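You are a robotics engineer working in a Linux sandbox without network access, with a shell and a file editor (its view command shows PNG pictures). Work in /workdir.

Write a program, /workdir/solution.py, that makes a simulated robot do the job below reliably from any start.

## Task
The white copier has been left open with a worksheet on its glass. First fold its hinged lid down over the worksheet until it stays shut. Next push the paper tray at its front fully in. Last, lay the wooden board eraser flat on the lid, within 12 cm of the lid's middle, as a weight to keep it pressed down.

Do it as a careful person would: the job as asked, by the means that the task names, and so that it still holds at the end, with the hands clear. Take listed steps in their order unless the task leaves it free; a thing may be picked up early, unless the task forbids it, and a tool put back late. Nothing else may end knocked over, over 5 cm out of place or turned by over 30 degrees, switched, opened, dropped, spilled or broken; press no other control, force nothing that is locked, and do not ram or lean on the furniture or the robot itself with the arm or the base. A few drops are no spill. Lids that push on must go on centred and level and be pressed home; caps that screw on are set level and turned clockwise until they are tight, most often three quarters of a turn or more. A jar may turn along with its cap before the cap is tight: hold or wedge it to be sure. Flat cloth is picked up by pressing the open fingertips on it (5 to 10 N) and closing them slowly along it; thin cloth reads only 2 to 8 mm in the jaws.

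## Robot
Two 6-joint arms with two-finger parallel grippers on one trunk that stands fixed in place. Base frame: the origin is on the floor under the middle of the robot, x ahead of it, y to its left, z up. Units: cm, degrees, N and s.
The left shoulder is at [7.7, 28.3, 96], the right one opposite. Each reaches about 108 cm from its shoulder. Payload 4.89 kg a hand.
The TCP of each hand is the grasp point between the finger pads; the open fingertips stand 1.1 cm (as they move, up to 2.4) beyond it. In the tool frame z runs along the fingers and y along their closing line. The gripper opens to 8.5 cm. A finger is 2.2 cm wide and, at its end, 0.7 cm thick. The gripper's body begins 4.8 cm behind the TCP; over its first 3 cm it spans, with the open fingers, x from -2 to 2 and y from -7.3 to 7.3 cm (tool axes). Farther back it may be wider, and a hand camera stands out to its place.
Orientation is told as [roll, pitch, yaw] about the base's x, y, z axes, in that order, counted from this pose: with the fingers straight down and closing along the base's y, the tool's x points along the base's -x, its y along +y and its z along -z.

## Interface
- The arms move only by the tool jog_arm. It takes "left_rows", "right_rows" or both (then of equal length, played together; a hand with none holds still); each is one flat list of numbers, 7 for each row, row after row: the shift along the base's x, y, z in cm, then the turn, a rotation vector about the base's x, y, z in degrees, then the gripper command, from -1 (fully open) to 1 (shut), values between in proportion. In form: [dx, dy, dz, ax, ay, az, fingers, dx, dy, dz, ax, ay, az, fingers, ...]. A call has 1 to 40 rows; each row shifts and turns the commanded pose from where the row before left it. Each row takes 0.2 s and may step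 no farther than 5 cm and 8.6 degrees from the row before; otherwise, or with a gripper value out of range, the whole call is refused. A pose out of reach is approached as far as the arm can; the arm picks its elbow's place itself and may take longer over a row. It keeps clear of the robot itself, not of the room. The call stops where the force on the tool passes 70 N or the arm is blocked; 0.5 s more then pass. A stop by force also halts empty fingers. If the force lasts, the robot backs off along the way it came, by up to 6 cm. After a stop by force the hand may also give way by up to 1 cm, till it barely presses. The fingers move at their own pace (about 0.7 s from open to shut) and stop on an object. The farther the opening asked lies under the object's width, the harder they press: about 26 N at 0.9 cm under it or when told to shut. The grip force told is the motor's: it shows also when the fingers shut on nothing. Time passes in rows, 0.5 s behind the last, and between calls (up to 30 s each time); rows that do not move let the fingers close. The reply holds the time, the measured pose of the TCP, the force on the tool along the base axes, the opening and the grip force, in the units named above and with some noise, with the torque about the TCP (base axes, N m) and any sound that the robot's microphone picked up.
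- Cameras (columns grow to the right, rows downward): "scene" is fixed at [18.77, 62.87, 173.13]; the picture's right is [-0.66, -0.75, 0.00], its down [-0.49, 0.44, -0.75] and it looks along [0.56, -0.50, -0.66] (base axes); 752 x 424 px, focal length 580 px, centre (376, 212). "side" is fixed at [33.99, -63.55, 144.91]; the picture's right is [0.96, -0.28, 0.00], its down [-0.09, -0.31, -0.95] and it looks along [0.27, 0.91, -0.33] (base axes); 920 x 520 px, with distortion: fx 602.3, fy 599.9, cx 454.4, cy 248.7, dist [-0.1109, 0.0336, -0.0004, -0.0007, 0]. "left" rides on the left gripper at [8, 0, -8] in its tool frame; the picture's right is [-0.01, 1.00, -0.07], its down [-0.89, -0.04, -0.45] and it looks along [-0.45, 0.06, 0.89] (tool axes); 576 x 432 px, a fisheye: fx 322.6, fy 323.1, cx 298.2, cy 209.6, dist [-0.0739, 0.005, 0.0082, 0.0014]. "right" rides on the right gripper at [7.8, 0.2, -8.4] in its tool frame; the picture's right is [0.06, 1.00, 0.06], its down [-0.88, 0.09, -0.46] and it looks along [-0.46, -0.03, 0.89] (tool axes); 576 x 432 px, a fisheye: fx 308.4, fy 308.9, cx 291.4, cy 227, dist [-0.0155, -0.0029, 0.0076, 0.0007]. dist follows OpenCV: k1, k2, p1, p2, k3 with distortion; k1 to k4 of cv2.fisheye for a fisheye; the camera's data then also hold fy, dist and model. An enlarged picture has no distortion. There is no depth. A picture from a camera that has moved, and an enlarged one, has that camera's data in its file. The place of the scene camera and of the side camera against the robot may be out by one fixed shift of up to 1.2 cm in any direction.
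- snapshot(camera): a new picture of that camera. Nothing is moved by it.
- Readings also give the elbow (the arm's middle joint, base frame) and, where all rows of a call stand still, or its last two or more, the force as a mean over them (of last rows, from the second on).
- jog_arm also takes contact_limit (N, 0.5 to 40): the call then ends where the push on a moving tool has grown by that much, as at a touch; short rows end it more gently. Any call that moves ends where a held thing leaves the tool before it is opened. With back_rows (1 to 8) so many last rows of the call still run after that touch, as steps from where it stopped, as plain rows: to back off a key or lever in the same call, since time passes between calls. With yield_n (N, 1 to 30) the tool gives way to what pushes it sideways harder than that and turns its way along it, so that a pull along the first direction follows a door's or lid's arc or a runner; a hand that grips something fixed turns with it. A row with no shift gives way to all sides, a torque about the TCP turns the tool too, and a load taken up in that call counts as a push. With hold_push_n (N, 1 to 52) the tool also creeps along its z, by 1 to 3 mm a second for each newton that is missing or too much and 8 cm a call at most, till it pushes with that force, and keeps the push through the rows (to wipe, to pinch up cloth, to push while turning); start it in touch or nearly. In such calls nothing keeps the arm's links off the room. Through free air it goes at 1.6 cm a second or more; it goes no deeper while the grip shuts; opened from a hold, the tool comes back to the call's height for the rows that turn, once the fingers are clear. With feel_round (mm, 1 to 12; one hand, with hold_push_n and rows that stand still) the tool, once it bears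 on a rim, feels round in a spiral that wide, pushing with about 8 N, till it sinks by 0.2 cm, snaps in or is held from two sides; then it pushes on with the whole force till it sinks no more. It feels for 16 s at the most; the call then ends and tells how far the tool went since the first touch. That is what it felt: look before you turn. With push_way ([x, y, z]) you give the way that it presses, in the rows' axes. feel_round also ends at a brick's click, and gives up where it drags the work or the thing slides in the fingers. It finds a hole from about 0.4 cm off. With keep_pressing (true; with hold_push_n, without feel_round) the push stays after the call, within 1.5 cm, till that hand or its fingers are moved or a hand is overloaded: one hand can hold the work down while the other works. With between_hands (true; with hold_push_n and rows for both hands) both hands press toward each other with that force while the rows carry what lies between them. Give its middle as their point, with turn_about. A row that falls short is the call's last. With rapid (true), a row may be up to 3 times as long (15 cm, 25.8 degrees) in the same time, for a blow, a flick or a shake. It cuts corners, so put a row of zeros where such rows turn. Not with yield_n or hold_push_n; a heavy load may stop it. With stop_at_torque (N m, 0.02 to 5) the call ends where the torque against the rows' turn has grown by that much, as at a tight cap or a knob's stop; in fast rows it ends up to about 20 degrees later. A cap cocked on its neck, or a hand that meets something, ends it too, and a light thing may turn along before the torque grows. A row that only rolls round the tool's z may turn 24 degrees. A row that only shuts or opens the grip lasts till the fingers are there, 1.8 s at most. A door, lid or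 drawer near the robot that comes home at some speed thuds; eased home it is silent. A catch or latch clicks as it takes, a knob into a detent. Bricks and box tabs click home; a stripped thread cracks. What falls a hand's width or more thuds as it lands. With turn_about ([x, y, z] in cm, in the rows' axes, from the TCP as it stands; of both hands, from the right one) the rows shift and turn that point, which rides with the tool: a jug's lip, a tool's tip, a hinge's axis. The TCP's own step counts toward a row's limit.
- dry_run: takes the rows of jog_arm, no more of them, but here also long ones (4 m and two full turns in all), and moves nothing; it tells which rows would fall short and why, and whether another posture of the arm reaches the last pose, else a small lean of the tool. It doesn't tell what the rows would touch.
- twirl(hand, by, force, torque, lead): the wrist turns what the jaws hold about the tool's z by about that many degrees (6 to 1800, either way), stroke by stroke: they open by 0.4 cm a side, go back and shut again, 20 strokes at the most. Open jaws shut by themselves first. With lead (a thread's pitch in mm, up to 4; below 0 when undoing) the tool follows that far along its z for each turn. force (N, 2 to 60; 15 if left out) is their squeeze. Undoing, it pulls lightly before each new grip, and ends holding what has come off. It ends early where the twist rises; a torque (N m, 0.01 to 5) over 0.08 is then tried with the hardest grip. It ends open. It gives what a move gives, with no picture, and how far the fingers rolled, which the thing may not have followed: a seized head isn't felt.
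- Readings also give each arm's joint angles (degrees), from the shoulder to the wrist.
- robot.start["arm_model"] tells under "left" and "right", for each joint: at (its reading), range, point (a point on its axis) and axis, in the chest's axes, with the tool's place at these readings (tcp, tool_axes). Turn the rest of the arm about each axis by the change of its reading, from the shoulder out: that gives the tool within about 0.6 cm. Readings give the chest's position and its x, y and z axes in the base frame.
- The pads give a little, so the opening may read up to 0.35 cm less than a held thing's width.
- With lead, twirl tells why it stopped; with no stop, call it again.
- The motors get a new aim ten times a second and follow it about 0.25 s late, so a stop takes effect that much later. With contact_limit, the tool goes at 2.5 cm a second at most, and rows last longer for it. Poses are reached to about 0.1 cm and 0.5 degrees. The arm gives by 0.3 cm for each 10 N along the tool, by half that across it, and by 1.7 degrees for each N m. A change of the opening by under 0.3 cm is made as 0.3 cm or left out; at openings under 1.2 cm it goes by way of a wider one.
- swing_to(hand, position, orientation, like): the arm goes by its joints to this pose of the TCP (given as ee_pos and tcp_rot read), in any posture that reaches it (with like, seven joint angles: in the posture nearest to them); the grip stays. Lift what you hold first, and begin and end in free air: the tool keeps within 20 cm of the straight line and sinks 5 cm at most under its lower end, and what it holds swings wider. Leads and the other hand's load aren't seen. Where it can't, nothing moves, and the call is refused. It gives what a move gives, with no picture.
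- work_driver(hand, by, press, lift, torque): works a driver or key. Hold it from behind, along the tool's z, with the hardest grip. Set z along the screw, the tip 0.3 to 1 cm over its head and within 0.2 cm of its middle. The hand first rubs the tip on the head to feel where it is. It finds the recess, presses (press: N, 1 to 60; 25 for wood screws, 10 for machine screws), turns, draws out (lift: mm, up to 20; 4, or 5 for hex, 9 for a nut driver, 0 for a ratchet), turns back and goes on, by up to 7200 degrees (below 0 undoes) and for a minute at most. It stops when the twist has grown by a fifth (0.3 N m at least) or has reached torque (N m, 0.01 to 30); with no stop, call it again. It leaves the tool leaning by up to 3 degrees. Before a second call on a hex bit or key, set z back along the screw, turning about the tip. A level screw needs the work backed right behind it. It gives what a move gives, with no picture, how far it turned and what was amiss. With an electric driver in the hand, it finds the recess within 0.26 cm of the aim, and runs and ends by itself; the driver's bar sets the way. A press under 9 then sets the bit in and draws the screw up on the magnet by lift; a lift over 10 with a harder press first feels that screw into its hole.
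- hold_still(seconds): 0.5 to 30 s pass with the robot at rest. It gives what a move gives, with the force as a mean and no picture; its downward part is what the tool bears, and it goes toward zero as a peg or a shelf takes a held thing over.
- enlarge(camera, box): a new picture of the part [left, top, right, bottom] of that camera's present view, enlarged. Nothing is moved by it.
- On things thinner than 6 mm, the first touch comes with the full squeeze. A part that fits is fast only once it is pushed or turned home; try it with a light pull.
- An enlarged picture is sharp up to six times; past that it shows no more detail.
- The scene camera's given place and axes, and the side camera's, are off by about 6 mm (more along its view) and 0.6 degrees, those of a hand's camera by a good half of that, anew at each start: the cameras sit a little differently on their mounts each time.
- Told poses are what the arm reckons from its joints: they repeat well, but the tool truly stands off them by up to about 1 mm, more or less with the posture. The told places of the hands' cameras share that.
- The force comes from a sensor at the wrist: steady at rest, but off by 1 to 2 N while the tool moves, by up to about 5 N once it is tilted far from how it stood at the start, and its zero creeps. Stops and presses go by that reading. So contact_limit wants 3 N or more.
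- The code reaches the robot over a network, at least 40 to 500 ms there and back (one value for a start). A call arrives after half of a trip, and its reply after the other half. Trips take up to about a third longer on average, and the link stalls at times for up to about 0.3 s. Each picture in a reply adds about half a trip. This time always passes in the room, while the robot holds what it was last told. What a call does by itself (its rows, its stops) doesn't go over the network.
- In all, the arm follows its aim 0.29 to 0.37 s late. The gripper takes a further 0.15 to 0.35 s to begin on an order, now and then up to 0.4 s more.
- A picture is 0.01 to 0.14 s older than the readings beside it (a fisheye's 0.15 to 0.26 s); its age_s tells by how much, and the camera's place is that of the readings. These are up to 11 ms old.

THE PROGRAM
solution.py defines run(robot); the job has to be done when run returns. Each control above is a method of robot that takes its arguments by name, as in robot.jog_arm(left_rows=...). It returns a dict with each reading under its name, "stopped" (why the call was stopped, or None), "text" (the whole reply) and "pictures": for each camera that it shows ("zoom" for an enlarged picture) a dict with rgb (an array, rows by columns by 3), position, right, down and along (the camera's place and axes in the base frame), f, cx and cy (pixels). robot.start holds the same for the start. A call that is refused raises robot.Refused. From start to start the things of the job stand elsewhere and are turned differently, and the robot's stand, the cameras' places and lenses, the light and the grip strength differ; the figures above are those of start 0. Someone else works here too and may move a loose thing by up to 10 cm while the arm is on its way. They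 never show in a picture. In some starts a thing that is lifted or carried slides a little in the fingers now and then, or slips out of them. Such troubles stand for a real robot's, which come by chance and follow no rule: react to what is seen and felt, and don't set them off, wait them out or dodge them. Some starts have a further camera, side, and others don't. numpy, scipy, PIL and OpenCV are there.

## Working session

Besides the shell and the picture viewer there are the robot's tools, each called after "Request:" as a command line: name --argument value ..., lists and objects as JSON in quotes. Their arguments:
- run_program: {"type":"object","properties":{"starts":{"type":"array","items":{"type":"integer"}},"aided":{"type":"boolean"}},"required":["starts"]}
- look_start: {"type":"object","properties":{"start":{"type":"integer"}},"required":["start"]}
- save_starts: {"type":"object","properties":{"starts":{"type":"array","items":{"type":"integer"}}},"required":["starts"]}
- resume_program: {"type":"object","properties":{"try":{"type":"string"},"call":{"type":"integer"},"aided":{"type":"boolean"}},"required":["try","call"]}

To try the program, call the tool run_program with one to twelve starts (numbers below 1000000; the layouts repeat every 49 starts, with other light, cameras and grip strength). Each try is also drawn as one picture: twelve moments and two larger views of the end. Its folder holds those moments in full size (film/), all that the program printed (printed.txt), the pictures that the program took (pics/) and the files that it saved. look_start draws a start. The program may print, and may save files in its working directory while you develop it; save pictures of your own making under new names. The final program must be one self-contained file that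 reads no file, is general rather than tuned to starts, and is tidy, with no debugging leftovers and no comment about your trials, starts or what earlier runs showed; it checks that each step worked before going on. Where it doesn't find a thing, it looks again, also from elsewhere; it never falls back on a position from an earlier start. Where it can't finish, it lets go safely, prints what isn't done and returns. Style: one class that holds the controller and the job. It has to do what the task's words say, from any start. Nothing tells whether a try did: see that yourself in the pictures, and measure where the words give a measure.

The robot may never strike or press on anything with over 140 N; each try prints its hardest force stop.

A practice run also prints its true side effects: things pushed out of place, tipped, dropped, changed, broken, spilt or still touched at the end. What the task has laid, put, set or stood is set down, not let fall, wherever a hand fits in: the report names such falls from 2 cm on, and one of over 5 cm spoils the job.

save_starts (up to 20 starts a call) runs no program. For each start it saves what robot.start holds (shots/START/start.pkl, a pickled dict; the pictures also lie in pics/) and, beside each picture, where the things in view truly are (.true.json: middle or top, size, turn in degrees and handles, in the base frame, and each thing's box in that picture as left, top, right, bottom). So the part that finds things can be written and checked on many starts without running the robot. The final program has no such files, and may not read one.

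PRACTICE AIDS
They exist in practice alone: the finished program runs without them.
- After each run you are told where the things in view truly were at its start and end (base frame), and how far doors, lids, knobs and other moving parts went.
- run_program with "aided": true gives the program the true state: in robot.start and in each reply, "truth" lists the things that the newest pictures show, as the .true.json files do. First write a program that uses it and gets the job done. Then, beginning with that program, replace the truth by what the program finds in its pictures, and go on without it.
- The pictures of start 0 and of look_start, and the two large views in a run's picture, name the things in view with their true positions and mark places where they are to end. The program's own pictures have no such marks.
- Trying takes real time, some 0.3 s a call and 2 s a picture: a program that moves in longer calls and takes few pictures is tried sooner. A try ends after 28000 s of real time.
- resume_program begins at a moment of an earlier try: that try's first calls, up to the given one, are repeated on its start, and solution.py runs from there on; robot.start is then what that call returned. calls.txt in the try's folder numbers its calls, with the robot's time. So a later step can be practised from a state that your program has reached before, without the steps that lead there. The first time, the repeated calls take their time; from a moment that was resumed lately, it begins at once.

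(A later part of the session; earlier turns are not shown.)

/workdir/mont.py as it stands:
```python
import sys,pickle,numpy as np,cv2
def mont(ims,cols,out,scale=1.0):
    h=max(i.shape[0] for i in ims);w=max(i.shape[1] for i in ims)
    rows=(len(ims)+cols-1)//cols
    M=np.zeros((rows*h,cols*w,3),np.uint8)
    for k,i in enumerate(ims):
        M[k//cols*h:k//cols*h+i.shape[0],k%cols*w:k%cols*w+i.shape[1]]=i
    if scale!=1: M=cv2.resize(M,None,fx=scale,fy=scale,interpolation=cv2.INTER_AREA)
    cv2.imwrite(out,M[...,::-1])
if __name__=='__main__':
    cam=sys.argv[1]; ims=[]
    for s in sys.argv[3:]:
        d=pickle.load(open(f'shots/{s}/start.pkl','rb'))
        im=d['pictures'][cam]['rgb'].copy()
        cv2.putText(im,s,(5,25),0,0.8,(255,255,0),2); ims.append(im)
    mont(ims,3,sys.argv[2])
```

View /workdir/v/a.png

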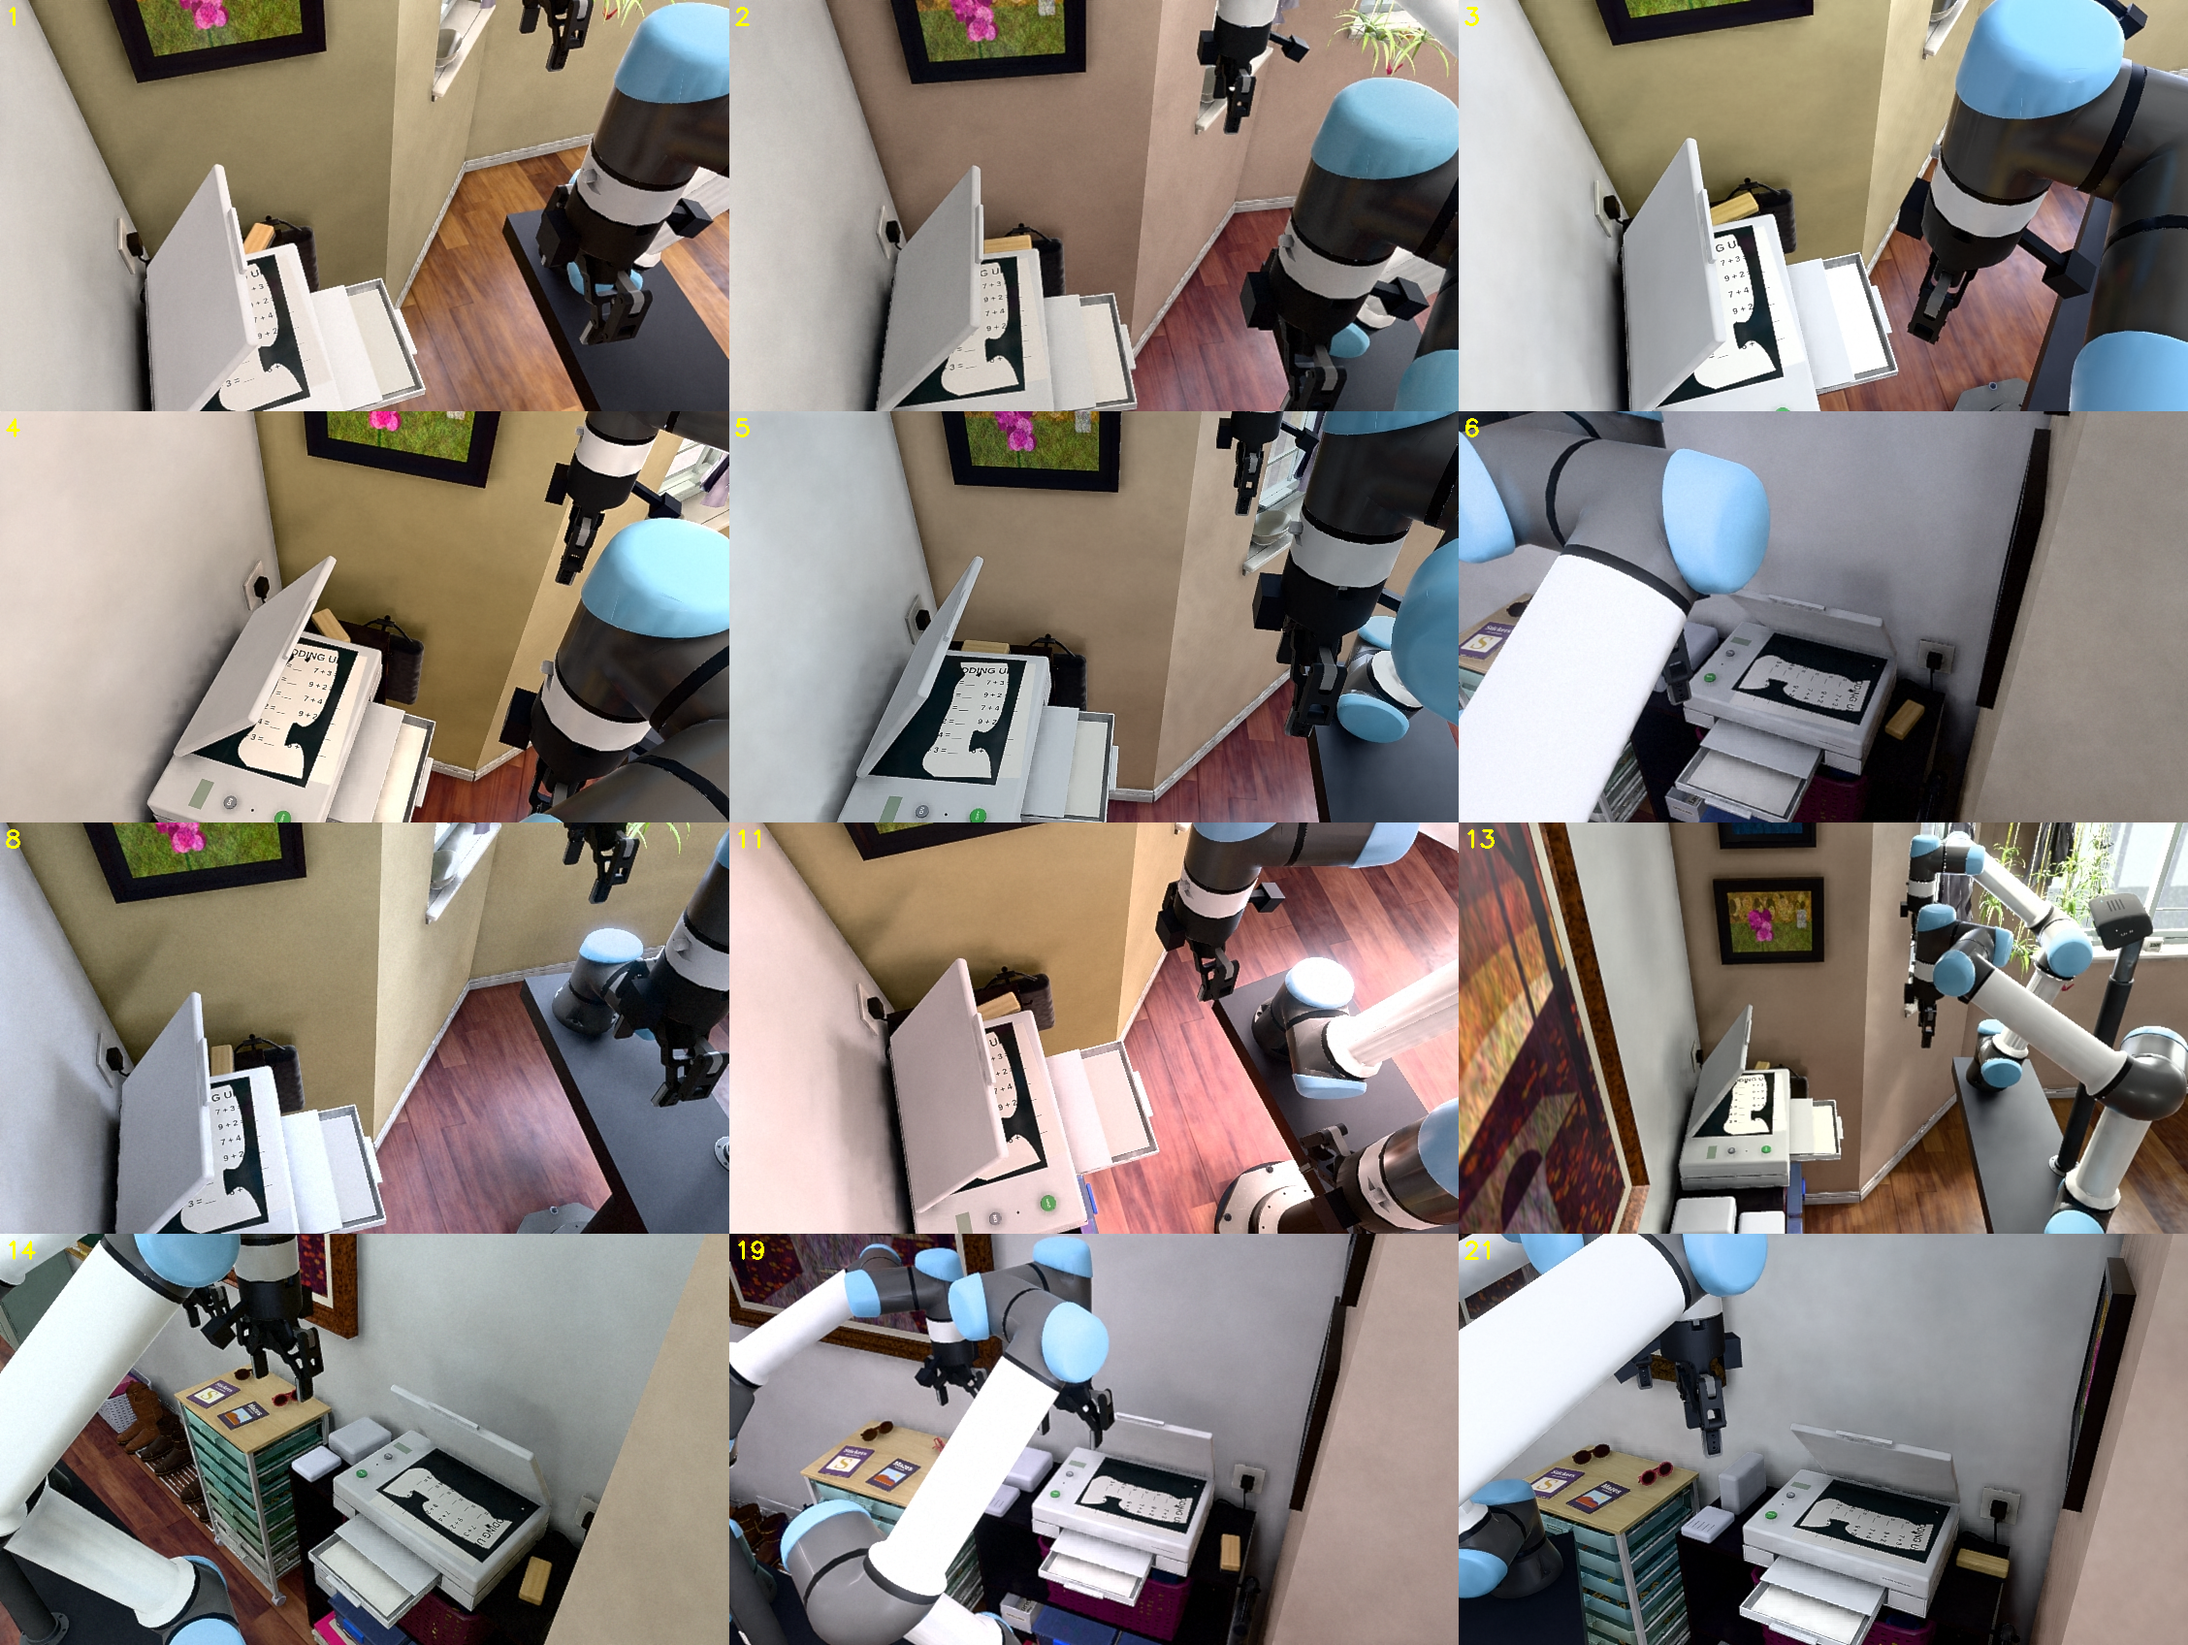

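View /workdir/v/b.png

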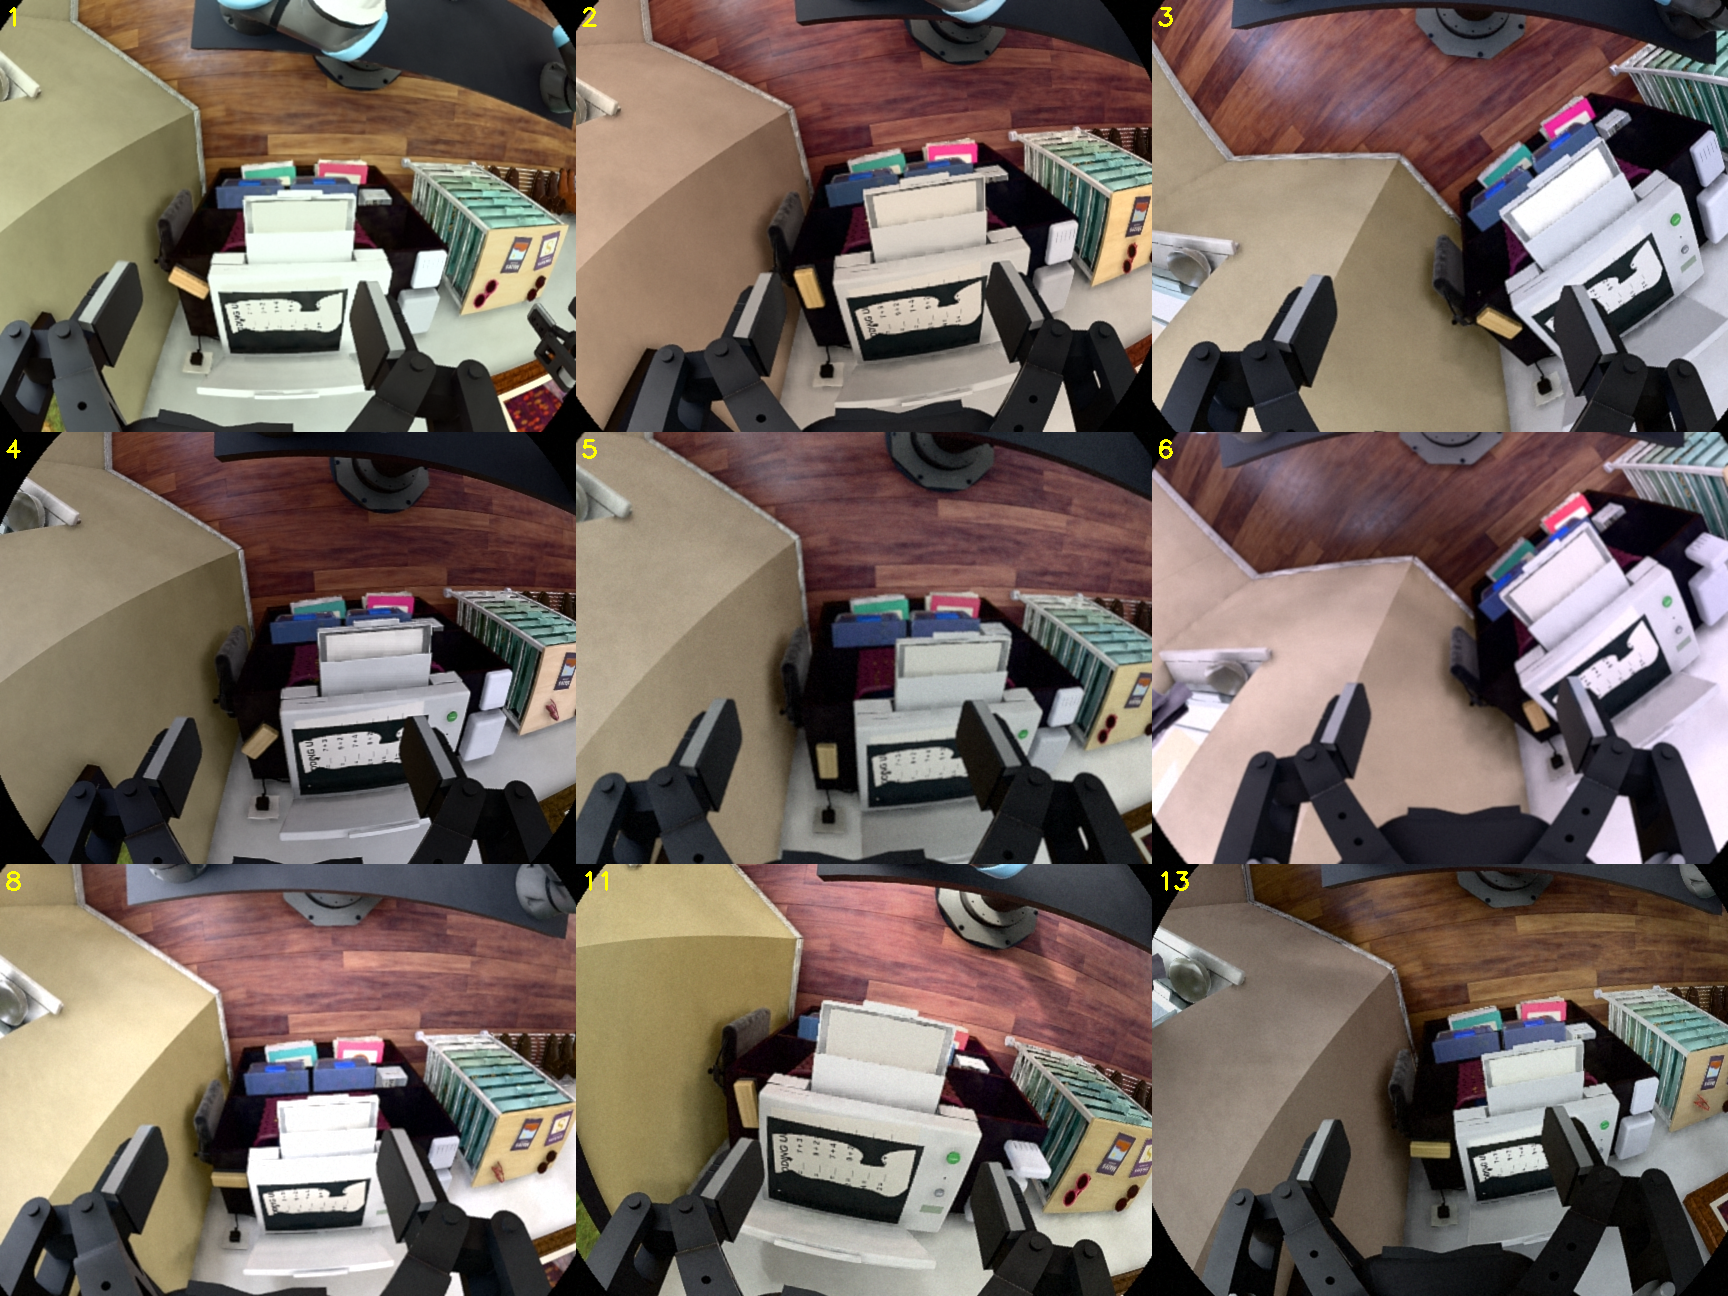

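View /workdir/v/c.png

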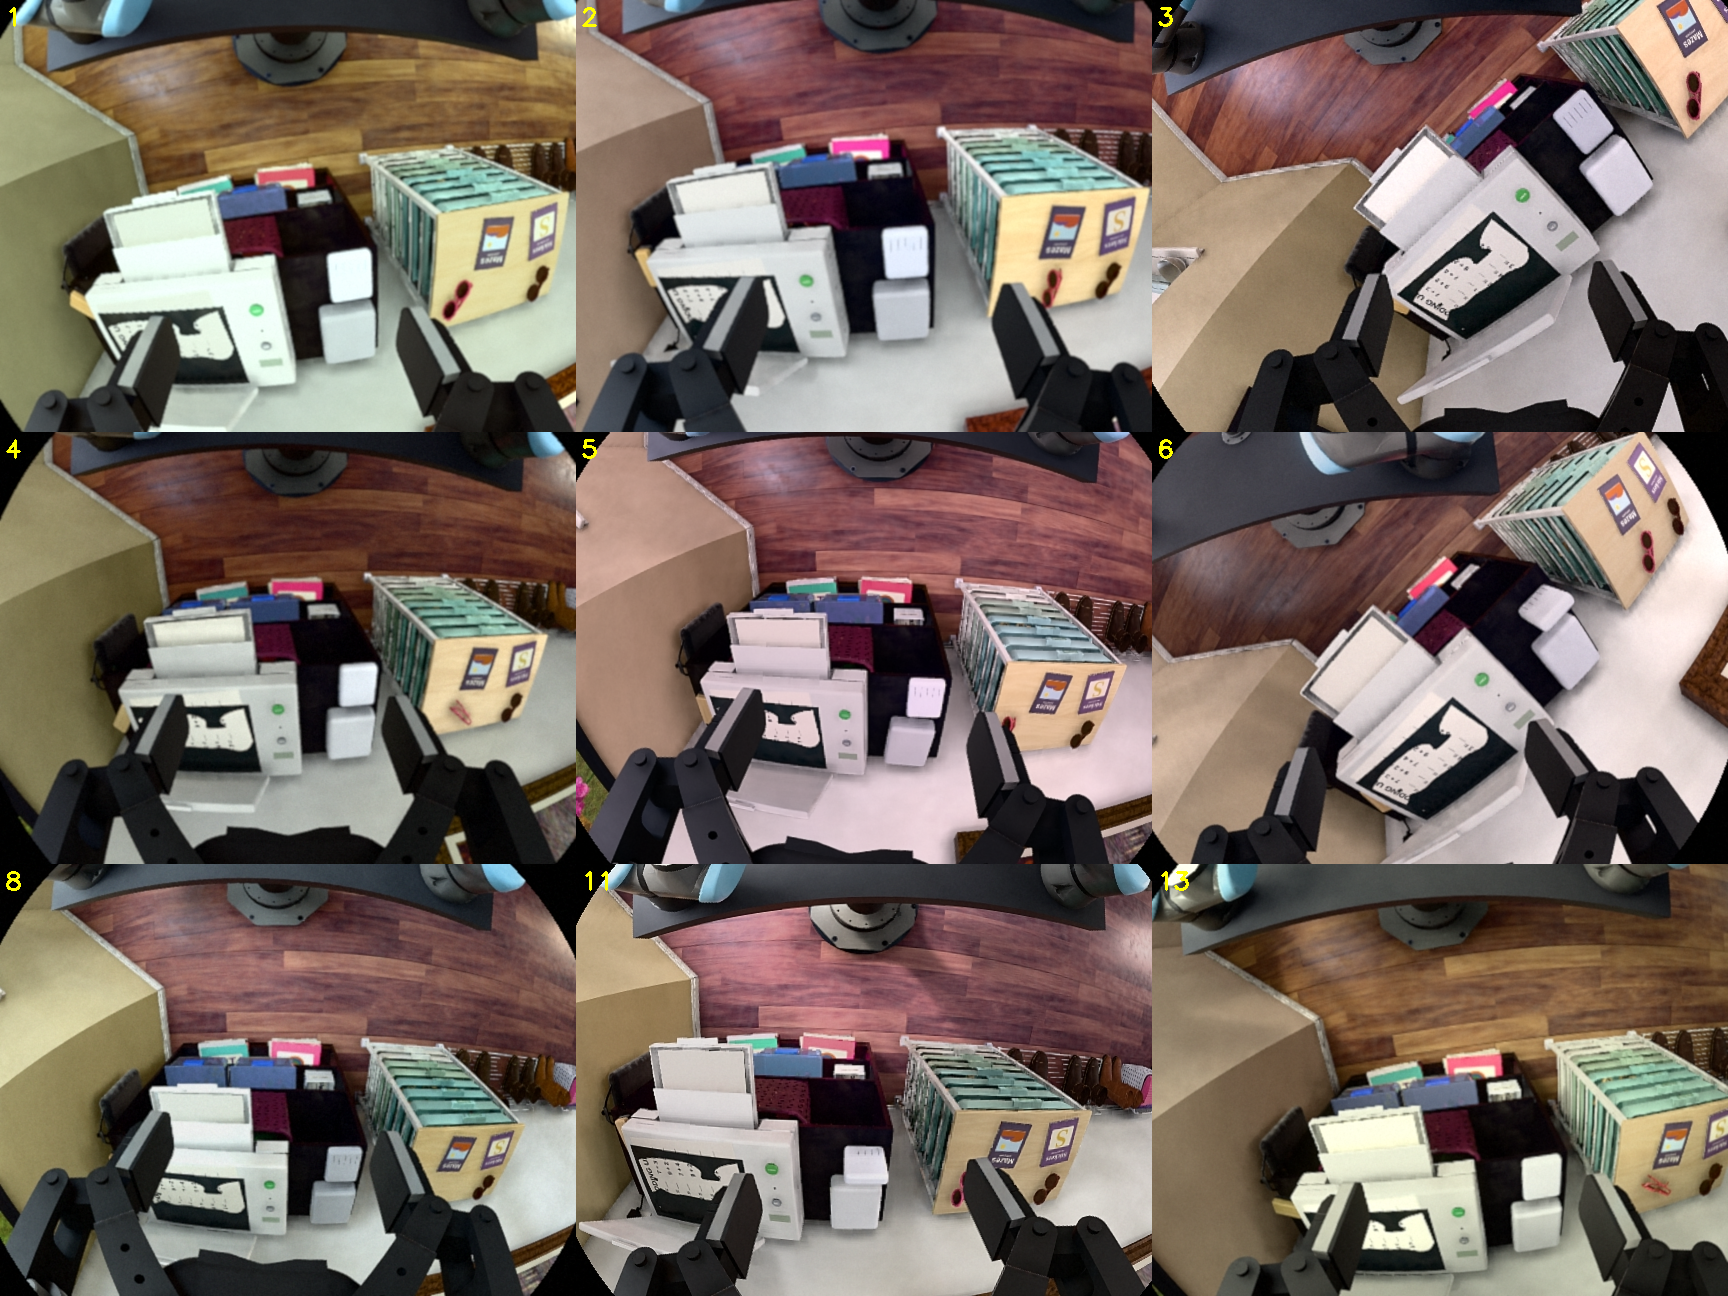

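View /workdir/v/d.png

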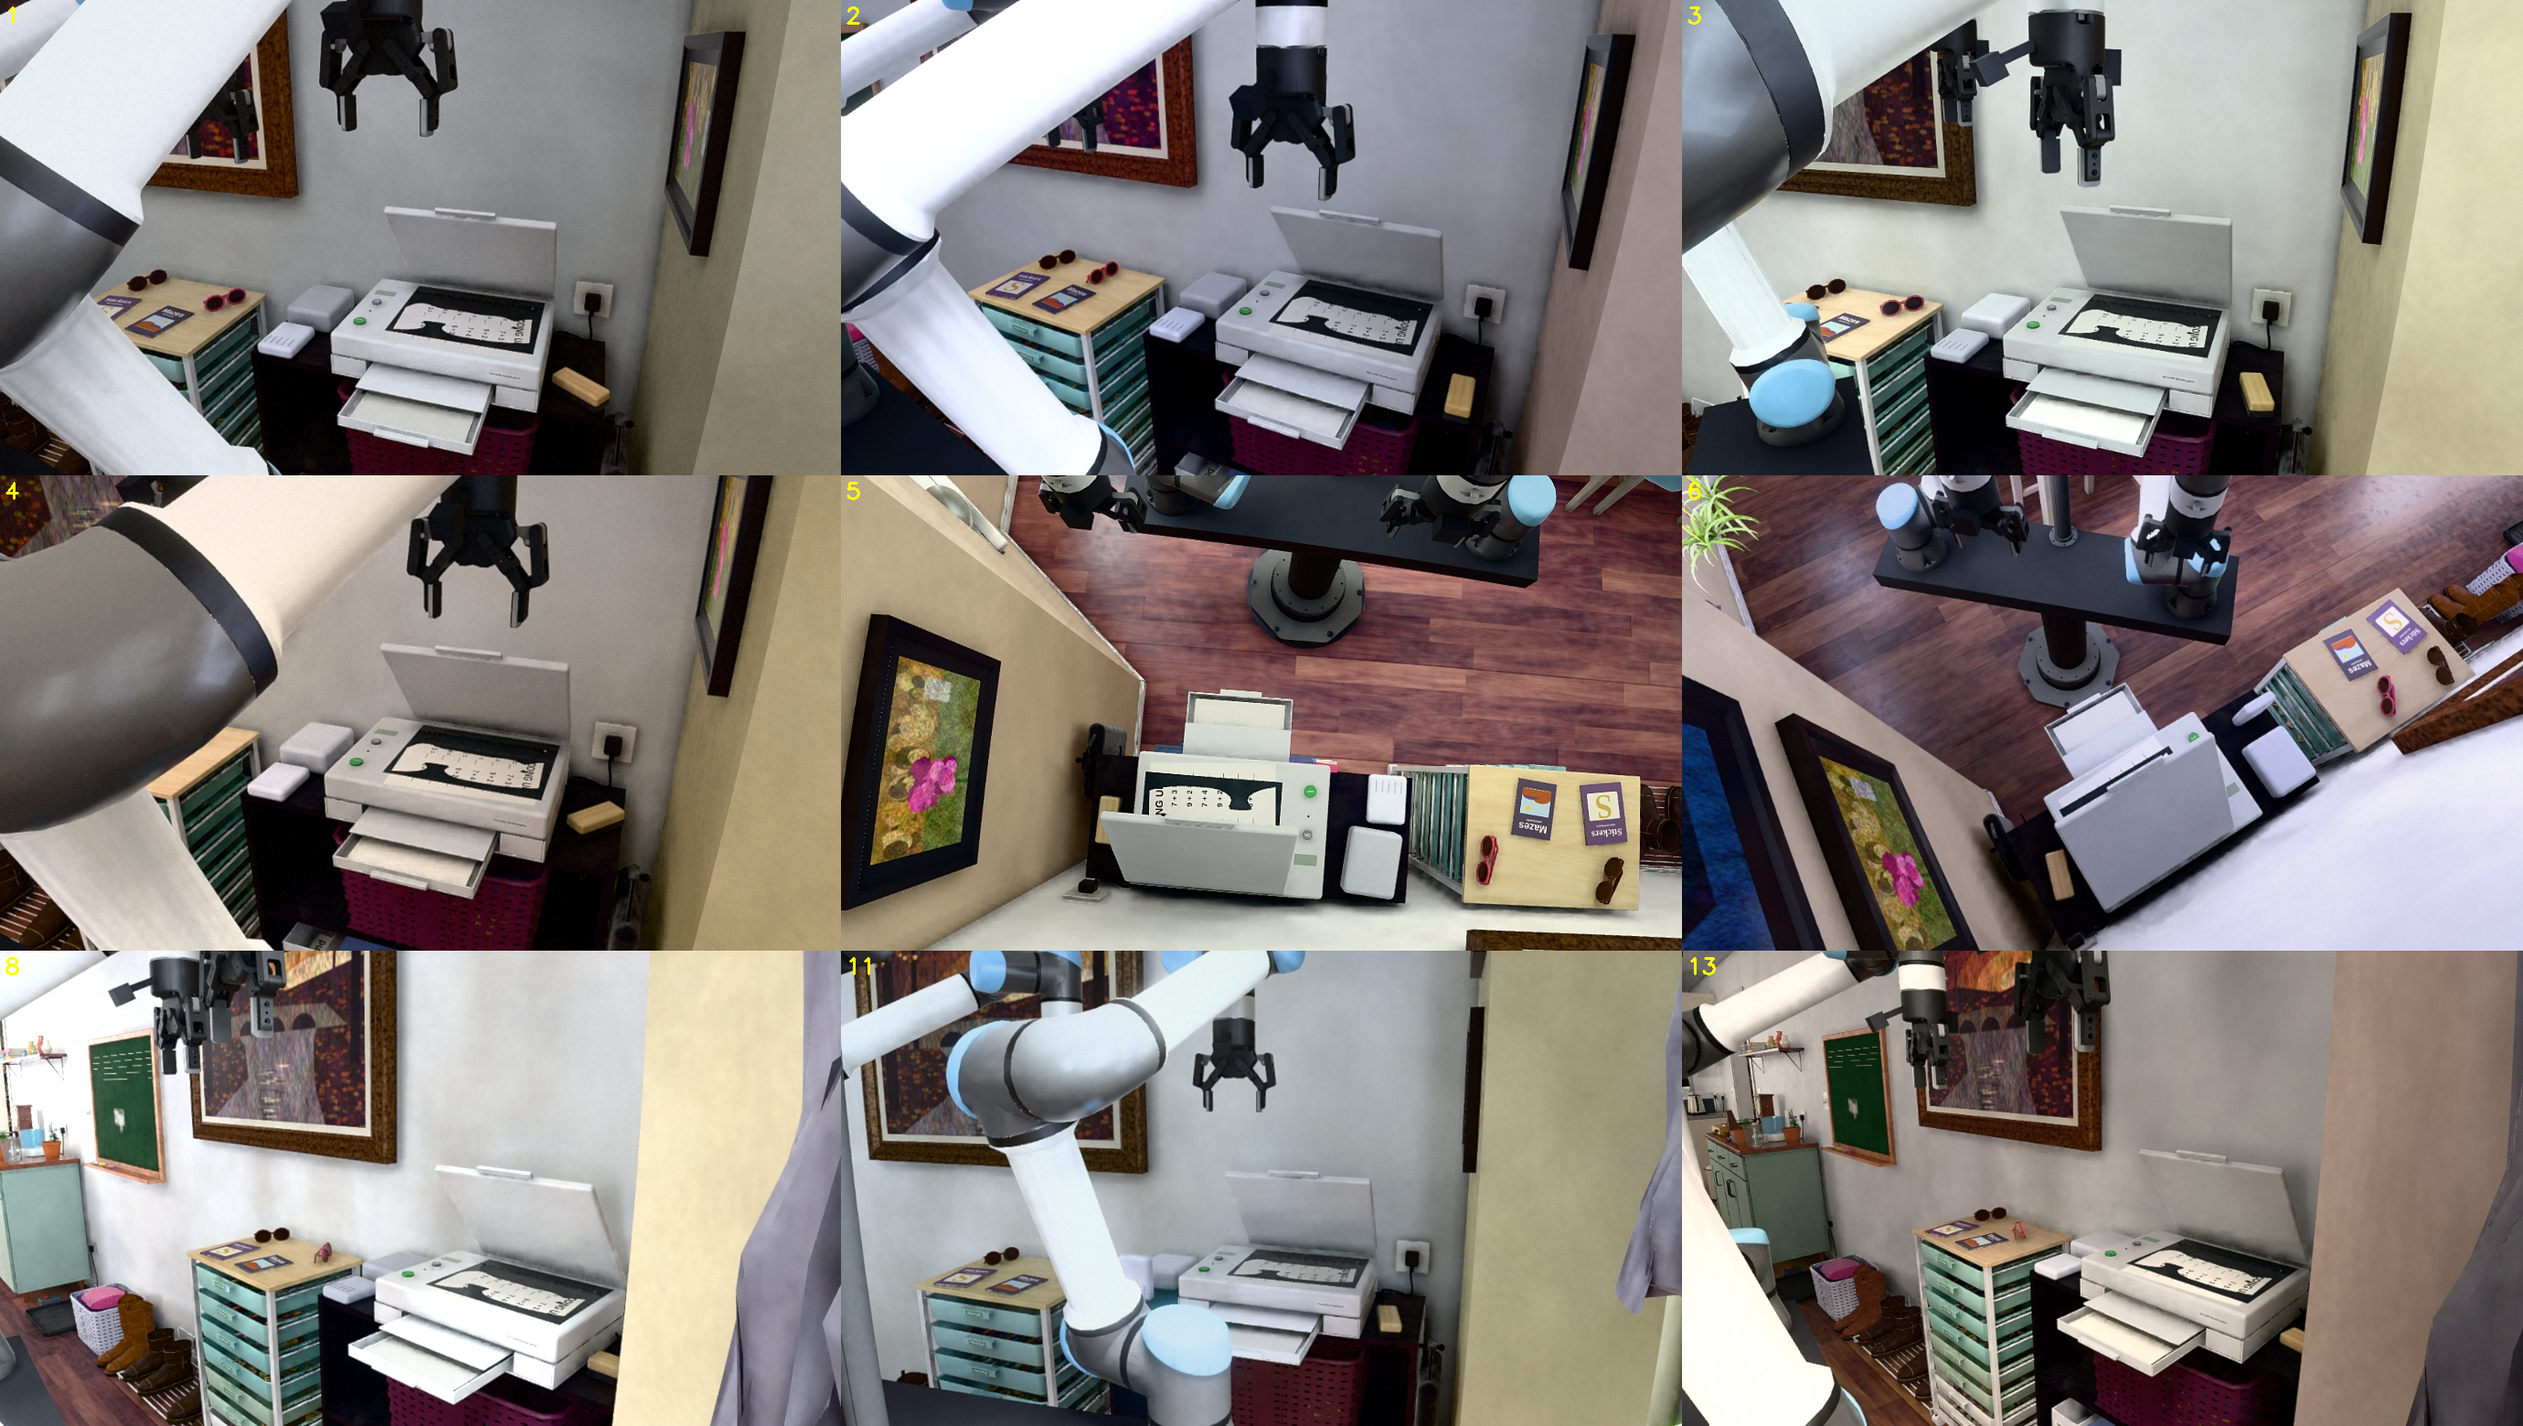

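```bash
cd /workdir && cat > lib.py <<'E'
import json,glob,pickle,os,sys
import numpy as np,cv2
from mont import mont
def truth(s):
    T={}
    for f in glob.glob(f'shots/{s}/pics/*.true.json'):
        for t in json.load(open(f))['things']: T[t['name']]=t
    return T
def start(s): return pickle.load(open(f'shots/{s}/start.pkl','rb'))
def Rz(a): c,s=np.cos(a),np.sin(a); return np.array([[c,-s,0],[s,c,0],[0,0,1.]])
def frame_of(T):
    l=T['copier lid'];tr=T['copier paper tray']
    o=np.array(l['pivot']); d=o-np.array(tr['handles'][0])
    return o,np.arctan2(d[1],d[0])
def frame(s): return frame_of(truth(s))
def project(c,P):
    P=np.asarray(P,float)-c['position']
    x=P@c['right'];y=P@c['down'];z=P@c['along']
    m=c.get('model');fy=c.get('fy',c['f'])
    if m=='fisheye':
        r=np.hypot(x,y)+1e-12;t=np.arctan2(r,z);k=c['dist']
        td=t*(1+k[0]*t**2+k[1]*t**4+k[2]*t**6+k[3]*t**8)
        a=x/r*td;b=y/r*td
    else:
        a=x/z;b=y/z
        if m=='radial':
            k1,k2,p1,p2,k3=c['dist'];r2=a*a+b*b;g=1+k1*r2+k2*r2**2+k3*r2**3
            a,b=a*g+2*p1*a*b+p2*(r2+2*a*a),b*g+p1*(r2+2*b*b)+2*p2*a*b
    return np.stack([c['f']*a+c['cx'],fy*b+c['cy']],-1)
def ortho(c,o,yaw,org,du,dv,w,h):
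    R=Rz(yaw);U,V=np.meshgrid(np.arange(w),np.arange(h))
    P=np.array(org)+U[...,None]*np.array(du)+V[...,None]*np.array(dv)
    p=project(c,P@R.T+o).astype(np.float32)-0.5
    return cv2.remap(c['rgb'],p[...,0],p[...,1],cv2.INTER_CUBIC)
E
cat > g1.py <<'E'
from lib import *
np.set_printoptions(precision=1,suppress=True,linewidth=200)
for s in range(36):
    T=truth(s);o,y=frame(s);R=Rz(y);L=lambda p:(np.array(p)-o)@R
    l=T['copier lid'];tr=T['copier paper tray'];e=T['board eraser']
    h=L(l['handles'][0]);a=np.radians(l['now'])
    rad=np.array([-np.cos(a),0,np.sin(a)]);n=np.array([np.sin(a),0,np.cos(a)])
    c=L(l['centre'])
    print(s,'yaw %.1f'%np.degrees(y),'lidh',np.array([h@rad,h[1],h@n]),'lc',np.array([c@rad,c@n]),l['now'],'tray',L(tr['handles'][0])+[tr['now'],0,0],'er',L(e['centre']),'%.0f'%((e['yaw']-np.degrees(y)+90)%180-90),'Rb',L([6,-42,96]),'Lb',L([6,42,96])[:2])
    if s==4: p=T['framed tulip picture'];print(p,L(p.get('centre',p.get('top'))))
E
python3 g1.py
```

```text
0 yaw 44.9 lidh [29.2 -4.  -0.8] lc [14.3 -0.9] 50.0 tray [-34.8  -0.  -10.6] er [-18.7 -29.1 -10.5] 43 Rb [-115.    -7.4    3.9] Lb [-55.7  52.1]
1 yaw 6.0 lidh [29.4 -4.  -0.8] lc [14.4 -0.9] 52.5 tray [-34.8  -0.  -10.6] er [-20.6 -29.  -10.5] 56 Rb [-86.7  -8.2   4.3] Lb [-77.9  75.4]
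2 yaw 6.7 lidh [29.2 -4.  -0.8] lc [14.3 -0.9] 50.0 tray [-34.8   0.  -10.6] er [-21.5 -29.1 -10.5] 1 Rb [-88.   -4.1   4. ] Lb [-78.1  79.3]
3 yaw 41.8 lidh [29.3 -4.  -0.8] lc [14.4 -0.9] 54.5 tray [-34.8  -0.  -10.6] er [-20.2 -28.9 -10.5] 16 Rb [-110.9  -12.6    3. ] Lb [-54.9  49.9]
4 yaw 4.5 lidh [29.3 -4.  -0.8] lc [14.4 -0.9] 50.0 tray [-34.8   0.  -10.6] er [-14.2 -28.9 -10.5] -43 Rb [-90.5 -15.5   4. ] Lb [-83.9  68.2]
{'name': 'framed tulip picture', 'centre': [74.1, -62.9, 133.5], 'size': [34.5, 2.4, 28.5], 'yaw': -175.0, 'tilt': 0, 'foot_top_z': [119.2, 147.7], 'box': [-25, 299, 74, 468]} [-24.3 -41.7  41.5]
5 yaw 3.8 lidh [29.4 -4.  -0.8] lc [14.4 -0.8] 55.7 tray [-34.8   0.  -10.6] er [-11.5 -29.1 -10.5] -2 Rb [-96.8 -21.9   4.2] Lb [-91.3  61.9]
6 yaw 41.6 lidh [29.4 -4.  -0.8] lc [14.4 -0.9] 50.0 tray [-34.8  -0.  -10.6] er [-11.5 -26.8 -10.5] -16 Rb [-115.8  -18.4    3.2] Lb [-60.   44.5]
7 yaw 1.6 lidh [29.2 -4.  -0.8] lc [14.3 -0.9] 53.8 tray [-34.8   0.  -10.6] er [-14.6 -29.2 -10.5] 73 Rb [-86.1 -10.1   3.2] Lb [-83.8  73.8]
8 yaw 4.3 lidh [29.3 -4.  -0.8] lc [14.4 -0.9] 50.0 tray [-34.8  -0.  -10.6] er [-17.9 -28.8 -10.5] 87 Rb [-104.7  -27.4    3.5] Lb [-98.3  56.3]
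9 yaw 6.2 lidh [29.3 -3.9 -0.8] lc [14.3 -0.9] 47.8 tray [-34.8  -0.  -10.6] er [-11.1 -31.8 -10.5] 1 Rb [-101.2  -42.3    4. ] Lb [-92.1  41.2]
10 yaw -3.8 lidh [29.3 -4.  -0.8] lc [14.4 -0.9] 55.7 tray [-34.8  -0.  -10.6] er [-12.  -29.7 -10.5] -3 Rb [-98.8 -25.4   3.6] Lb [-104.4   58.4]
11 yaw -6.1 lidh [29.3 -4.  -0.9] lc [14.3 -0.9] 50.0 tray [-34.8   0.  -10.6] er [-20.6 -26.9 -10.5] 12 Rb [-81.4  -5.8   4.6] Lb [-90.3  77.7]
12 yaw 43.6 lidh [29.2 -4.  -0.8] lc [14.4 -0.9] 52.1 tray [-34.8  -0.  -10.6] er [-15.6 -26.3 -10.5] 6 Rb [-113.3   -4.3    3. ] Lb [-55.4  56.5]
13 yaw 6.4 lidh [29.3 -4.  -0.7] lc [14.4 -0.9] 53.7 tray [-34.8   0.  -10.6] er [-17.9 -29.9 -10.5] 78 Rb [-98.5 -25.4   3.5] Lb [-89.2  58.1]
14 yaw -3.6 lidh [29.3 -4.  -0.7] lc [14.4 -0.9] 54.5 tray [-34.8  -0.  -10.6] er [-13.8 -27.3 -10.5] 19 Rb [-76.1  -5.7   4.1] Lb [-81.3  78.2]
15 yaw 43.8 lidh [29.3 -3.9 -0.7] lc [14.4 -0.8] 50.0 tray [-34.8   0.  -10.6] er [-21.7 -28.1 -10.5] -32 Rb [-109.5    2.4    4.1] Lb [-51.3  63.1]
16 yaw -3.4 lidh [29.3 -4.  -0.8] lc [14.3 -0.9] 48.3 tray [-34.7  -0.  -10.6] er [-11.5 -30.  -10.5] -27 Rb [-95.8 -26.    4.2] Lb [-100.8   57.8]
17 yaw -0.9 lidh [29.3 -3.9 -0.7] lc [14.3 -0.9] 43.9 tray [-34.7  -0.  -10.6] er [-16.6 -29.9 -10.5] -32 Rb [-98.4 -27.6   4.3] Lb [-99.7  56.4]
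18 yaw 40.2 lidh [29.3 -4.  -0.9] lc [14.4 -1. ] 56.3 tray [-34.9   0.  -10.6] er [-22.  -31.  -10.5] 16 Rb [-114.1   -0.3    3.3] Lb [-59.8  63.8]
19 yaw 5.1 lidh [29.4 -4.  -0.8] lc [14.4 -0.9] 55.7 tray [-34.8  -0.  -10.6] er [-18.3 -30.3 -10.5] 11 Rb [-82.9  -7.5   3.6] Lb [-75.4  76.2]
20 yaw 0.7 lidh [29.3 -4.  -0.8] lc [14.4 -0.9] 53.9 tray [-34.7  -0.  -10.6] er [-16.9 -27.8 -10.5] -14 Rb [-98.8 -28.8   4.7] Lb [-97.9  55.2]
21 yaw 39.1 lidh [29.4 -4.  -0.8] lc [14.5 -0.9] 47.6 tray [-34.9  -0.  -10.6] er [ -9.1 -29.2 -10.5] -89 Rb [-106.8   -3.     4.8] Lb [-53.8  62.2]
22 yaw -4.2 lidh [29.3 -4.  -0.8] lc [14.4 -0.9] 47.6 tray [-34.8  -0.  -10.6] er [-13.1 -27.6 -10.5] -8 Rb [-76.  -19.2   3.1] Lb [-82.2  64.6]
23 yaw 1.7 lidh [29.3 -3.9 -0.8] lc [14.4 -0.8] 51.9 tray [-34.8  -0.  -10.6] er [-15.8 -30.8 -10.5] 5 Rb [-96.9 -23.    3.6] Lb [-94.4  60.9]
24 yaw 0.8 lidh [29.3 -4.  -0.8] lc [14.4 -1. ] 47.8 tray [-34.8  -0.  -10.6] er [-18.1 -28.6 -10.5] 43 Rb [-97.8 -44.    3.1] Lb [-96.7  40. ]
25 yaw -3.0 lidh [29.4 -3.9 -0.8] lc [14.4 -0.9] 44.1 tray [-34.8   0.  -10.6] er [-12.1 -29.6 -10.5] -72 Rb [-84.2 -14.    3.2] Lb [-88.6  69.9]
26 yaw 1.5 lidh [29.3 -4.  -0.8] lc [14.4 -0.9] 44.8 tray [-34.7  -0.  -10.6] er [-16.6 -27.2 -10.5] 22 Rb [-84.9  -5.2   3.6] Lb [-82.7  78.8]
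27 yaw 45.3 lidh [29.3 -4.  -0.8] lc [14.4 -0.8] 54.8 tray [-34.8   0.  -10.6] er [-20.1 -28.9 -10.5] -36 Rb [-113.5   -1.1    4.1] Lb [-53.8  58. ]
28 yaw 39.4 lidh [29.2 -4.  -0.8] lc [14.3 -0.9] 55.6 tray [-34.8  -0.  -10.6] er [-13.9 -30.9 -10.5] 39 Rb [-109.2  -10.     4.4] Lb [-55.9  55. ]
29 yaw 44.0 lidh [29.3 -4.1 -0.8] lc [14.4 -0.9] 45.0 tray [-34.9  -0.  -10.6] er [-17.9 -28.9 -10.5] 38 Rb [-110.1   -2.     4. ] Lb [-51.8  58.4]
30 yaw 4.0 lidh [29.3 -4.  -0.9] lc [14.3 -0.9] 48.3 tray [-34.8   0.  -10.6] er [-15.9 -26.9 -10.5] 9 Rb [-98.4 -24.1   3.2] Lb [-92.6  59.6]
31 yaw 6.8 lidh [29.3 -4.1 -0.7] lc [14.4 -0.8] 46.1 tray [-34.8   0.  -10.6] er [-19.6 -29.9 -10.5] 6 Rb [-84.9  -8.5   4.4] Lb [-75.  75.]
32 yaw -4.3 lidh [29.3 -4.  -0.8] lc [14.4 -0.9] 55.2 tray [-34.8   0.  -10.6] er [-13.6 -28.3 -10.5] 6 Rb [-106.6  -28.     3.8] Lb [-112.9   55.8]
33 yaw 46.0 lidh [29.3 -4.  -0.8] lc [14.4 -0.9] 44.3 tray [-34.8   0.  -10.6] er [-16.2 -30.3 -10.5] 4 Rb [-110.1    4.7    4.5] Lb [-49.6  63. ]
34 yaw 5.0 lidh [29.3 -4.  -0.8] lc [14.3 -0.9] 54.4 tray [-34.8  -0.  -10.6] er [-17.  -27.4 -10.5] 10 Rb [-85.  -11.5   4.7] Lb [-77.7  72.1]
35 yaw 41.4 lidh [29.2 -4.  -0.8] lc [14.3 -0.9] 50.0 tray [-34.7  -0.  -10.6] er [-15.1 -27.  -10.5] 15 Rb [-130.7  -20.7    2.9] Lb [-75.2  42.3]
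```

```bash
cd /workdir && cat > g2.py <<'E'
from lib import *
ims=[]
def grid(im,org,k,du,dv):
    return im
for s,cam in [(11,'right'),(3,'left'),(1,'side'),(22,'right'),(14,'right'),(5,'side')]:
    o,y=frame(s);c=start(s)['pictures'][cam]
    k=10
    im=ortho(c,o,y,[8,28,-1.5],[0,-1/k,0],[-1/k,0,0],75*k,58*k).copy()
    for X in range(-50,10,10):
        cv2.line(im,(0,(8-X)*k),(750,(8-X)*k),(255,0,0),1);cv2.putText(im,str(X),(0,(8-X)*k),0,0.4,(255,255,0))
    for Y in range(-40,30,10):
        cv2.line(im,((28-Y)*k,0),((28-Y)*k,580),(255,0,0),1);cv2.putText(im,str(Y),((28-Y)*k,10),0,0.4,(255,255,0))
    ims.append(im)
mont(ims,3,'v/a.png')
E
python3 g2.py
```

```text
(no output)
```

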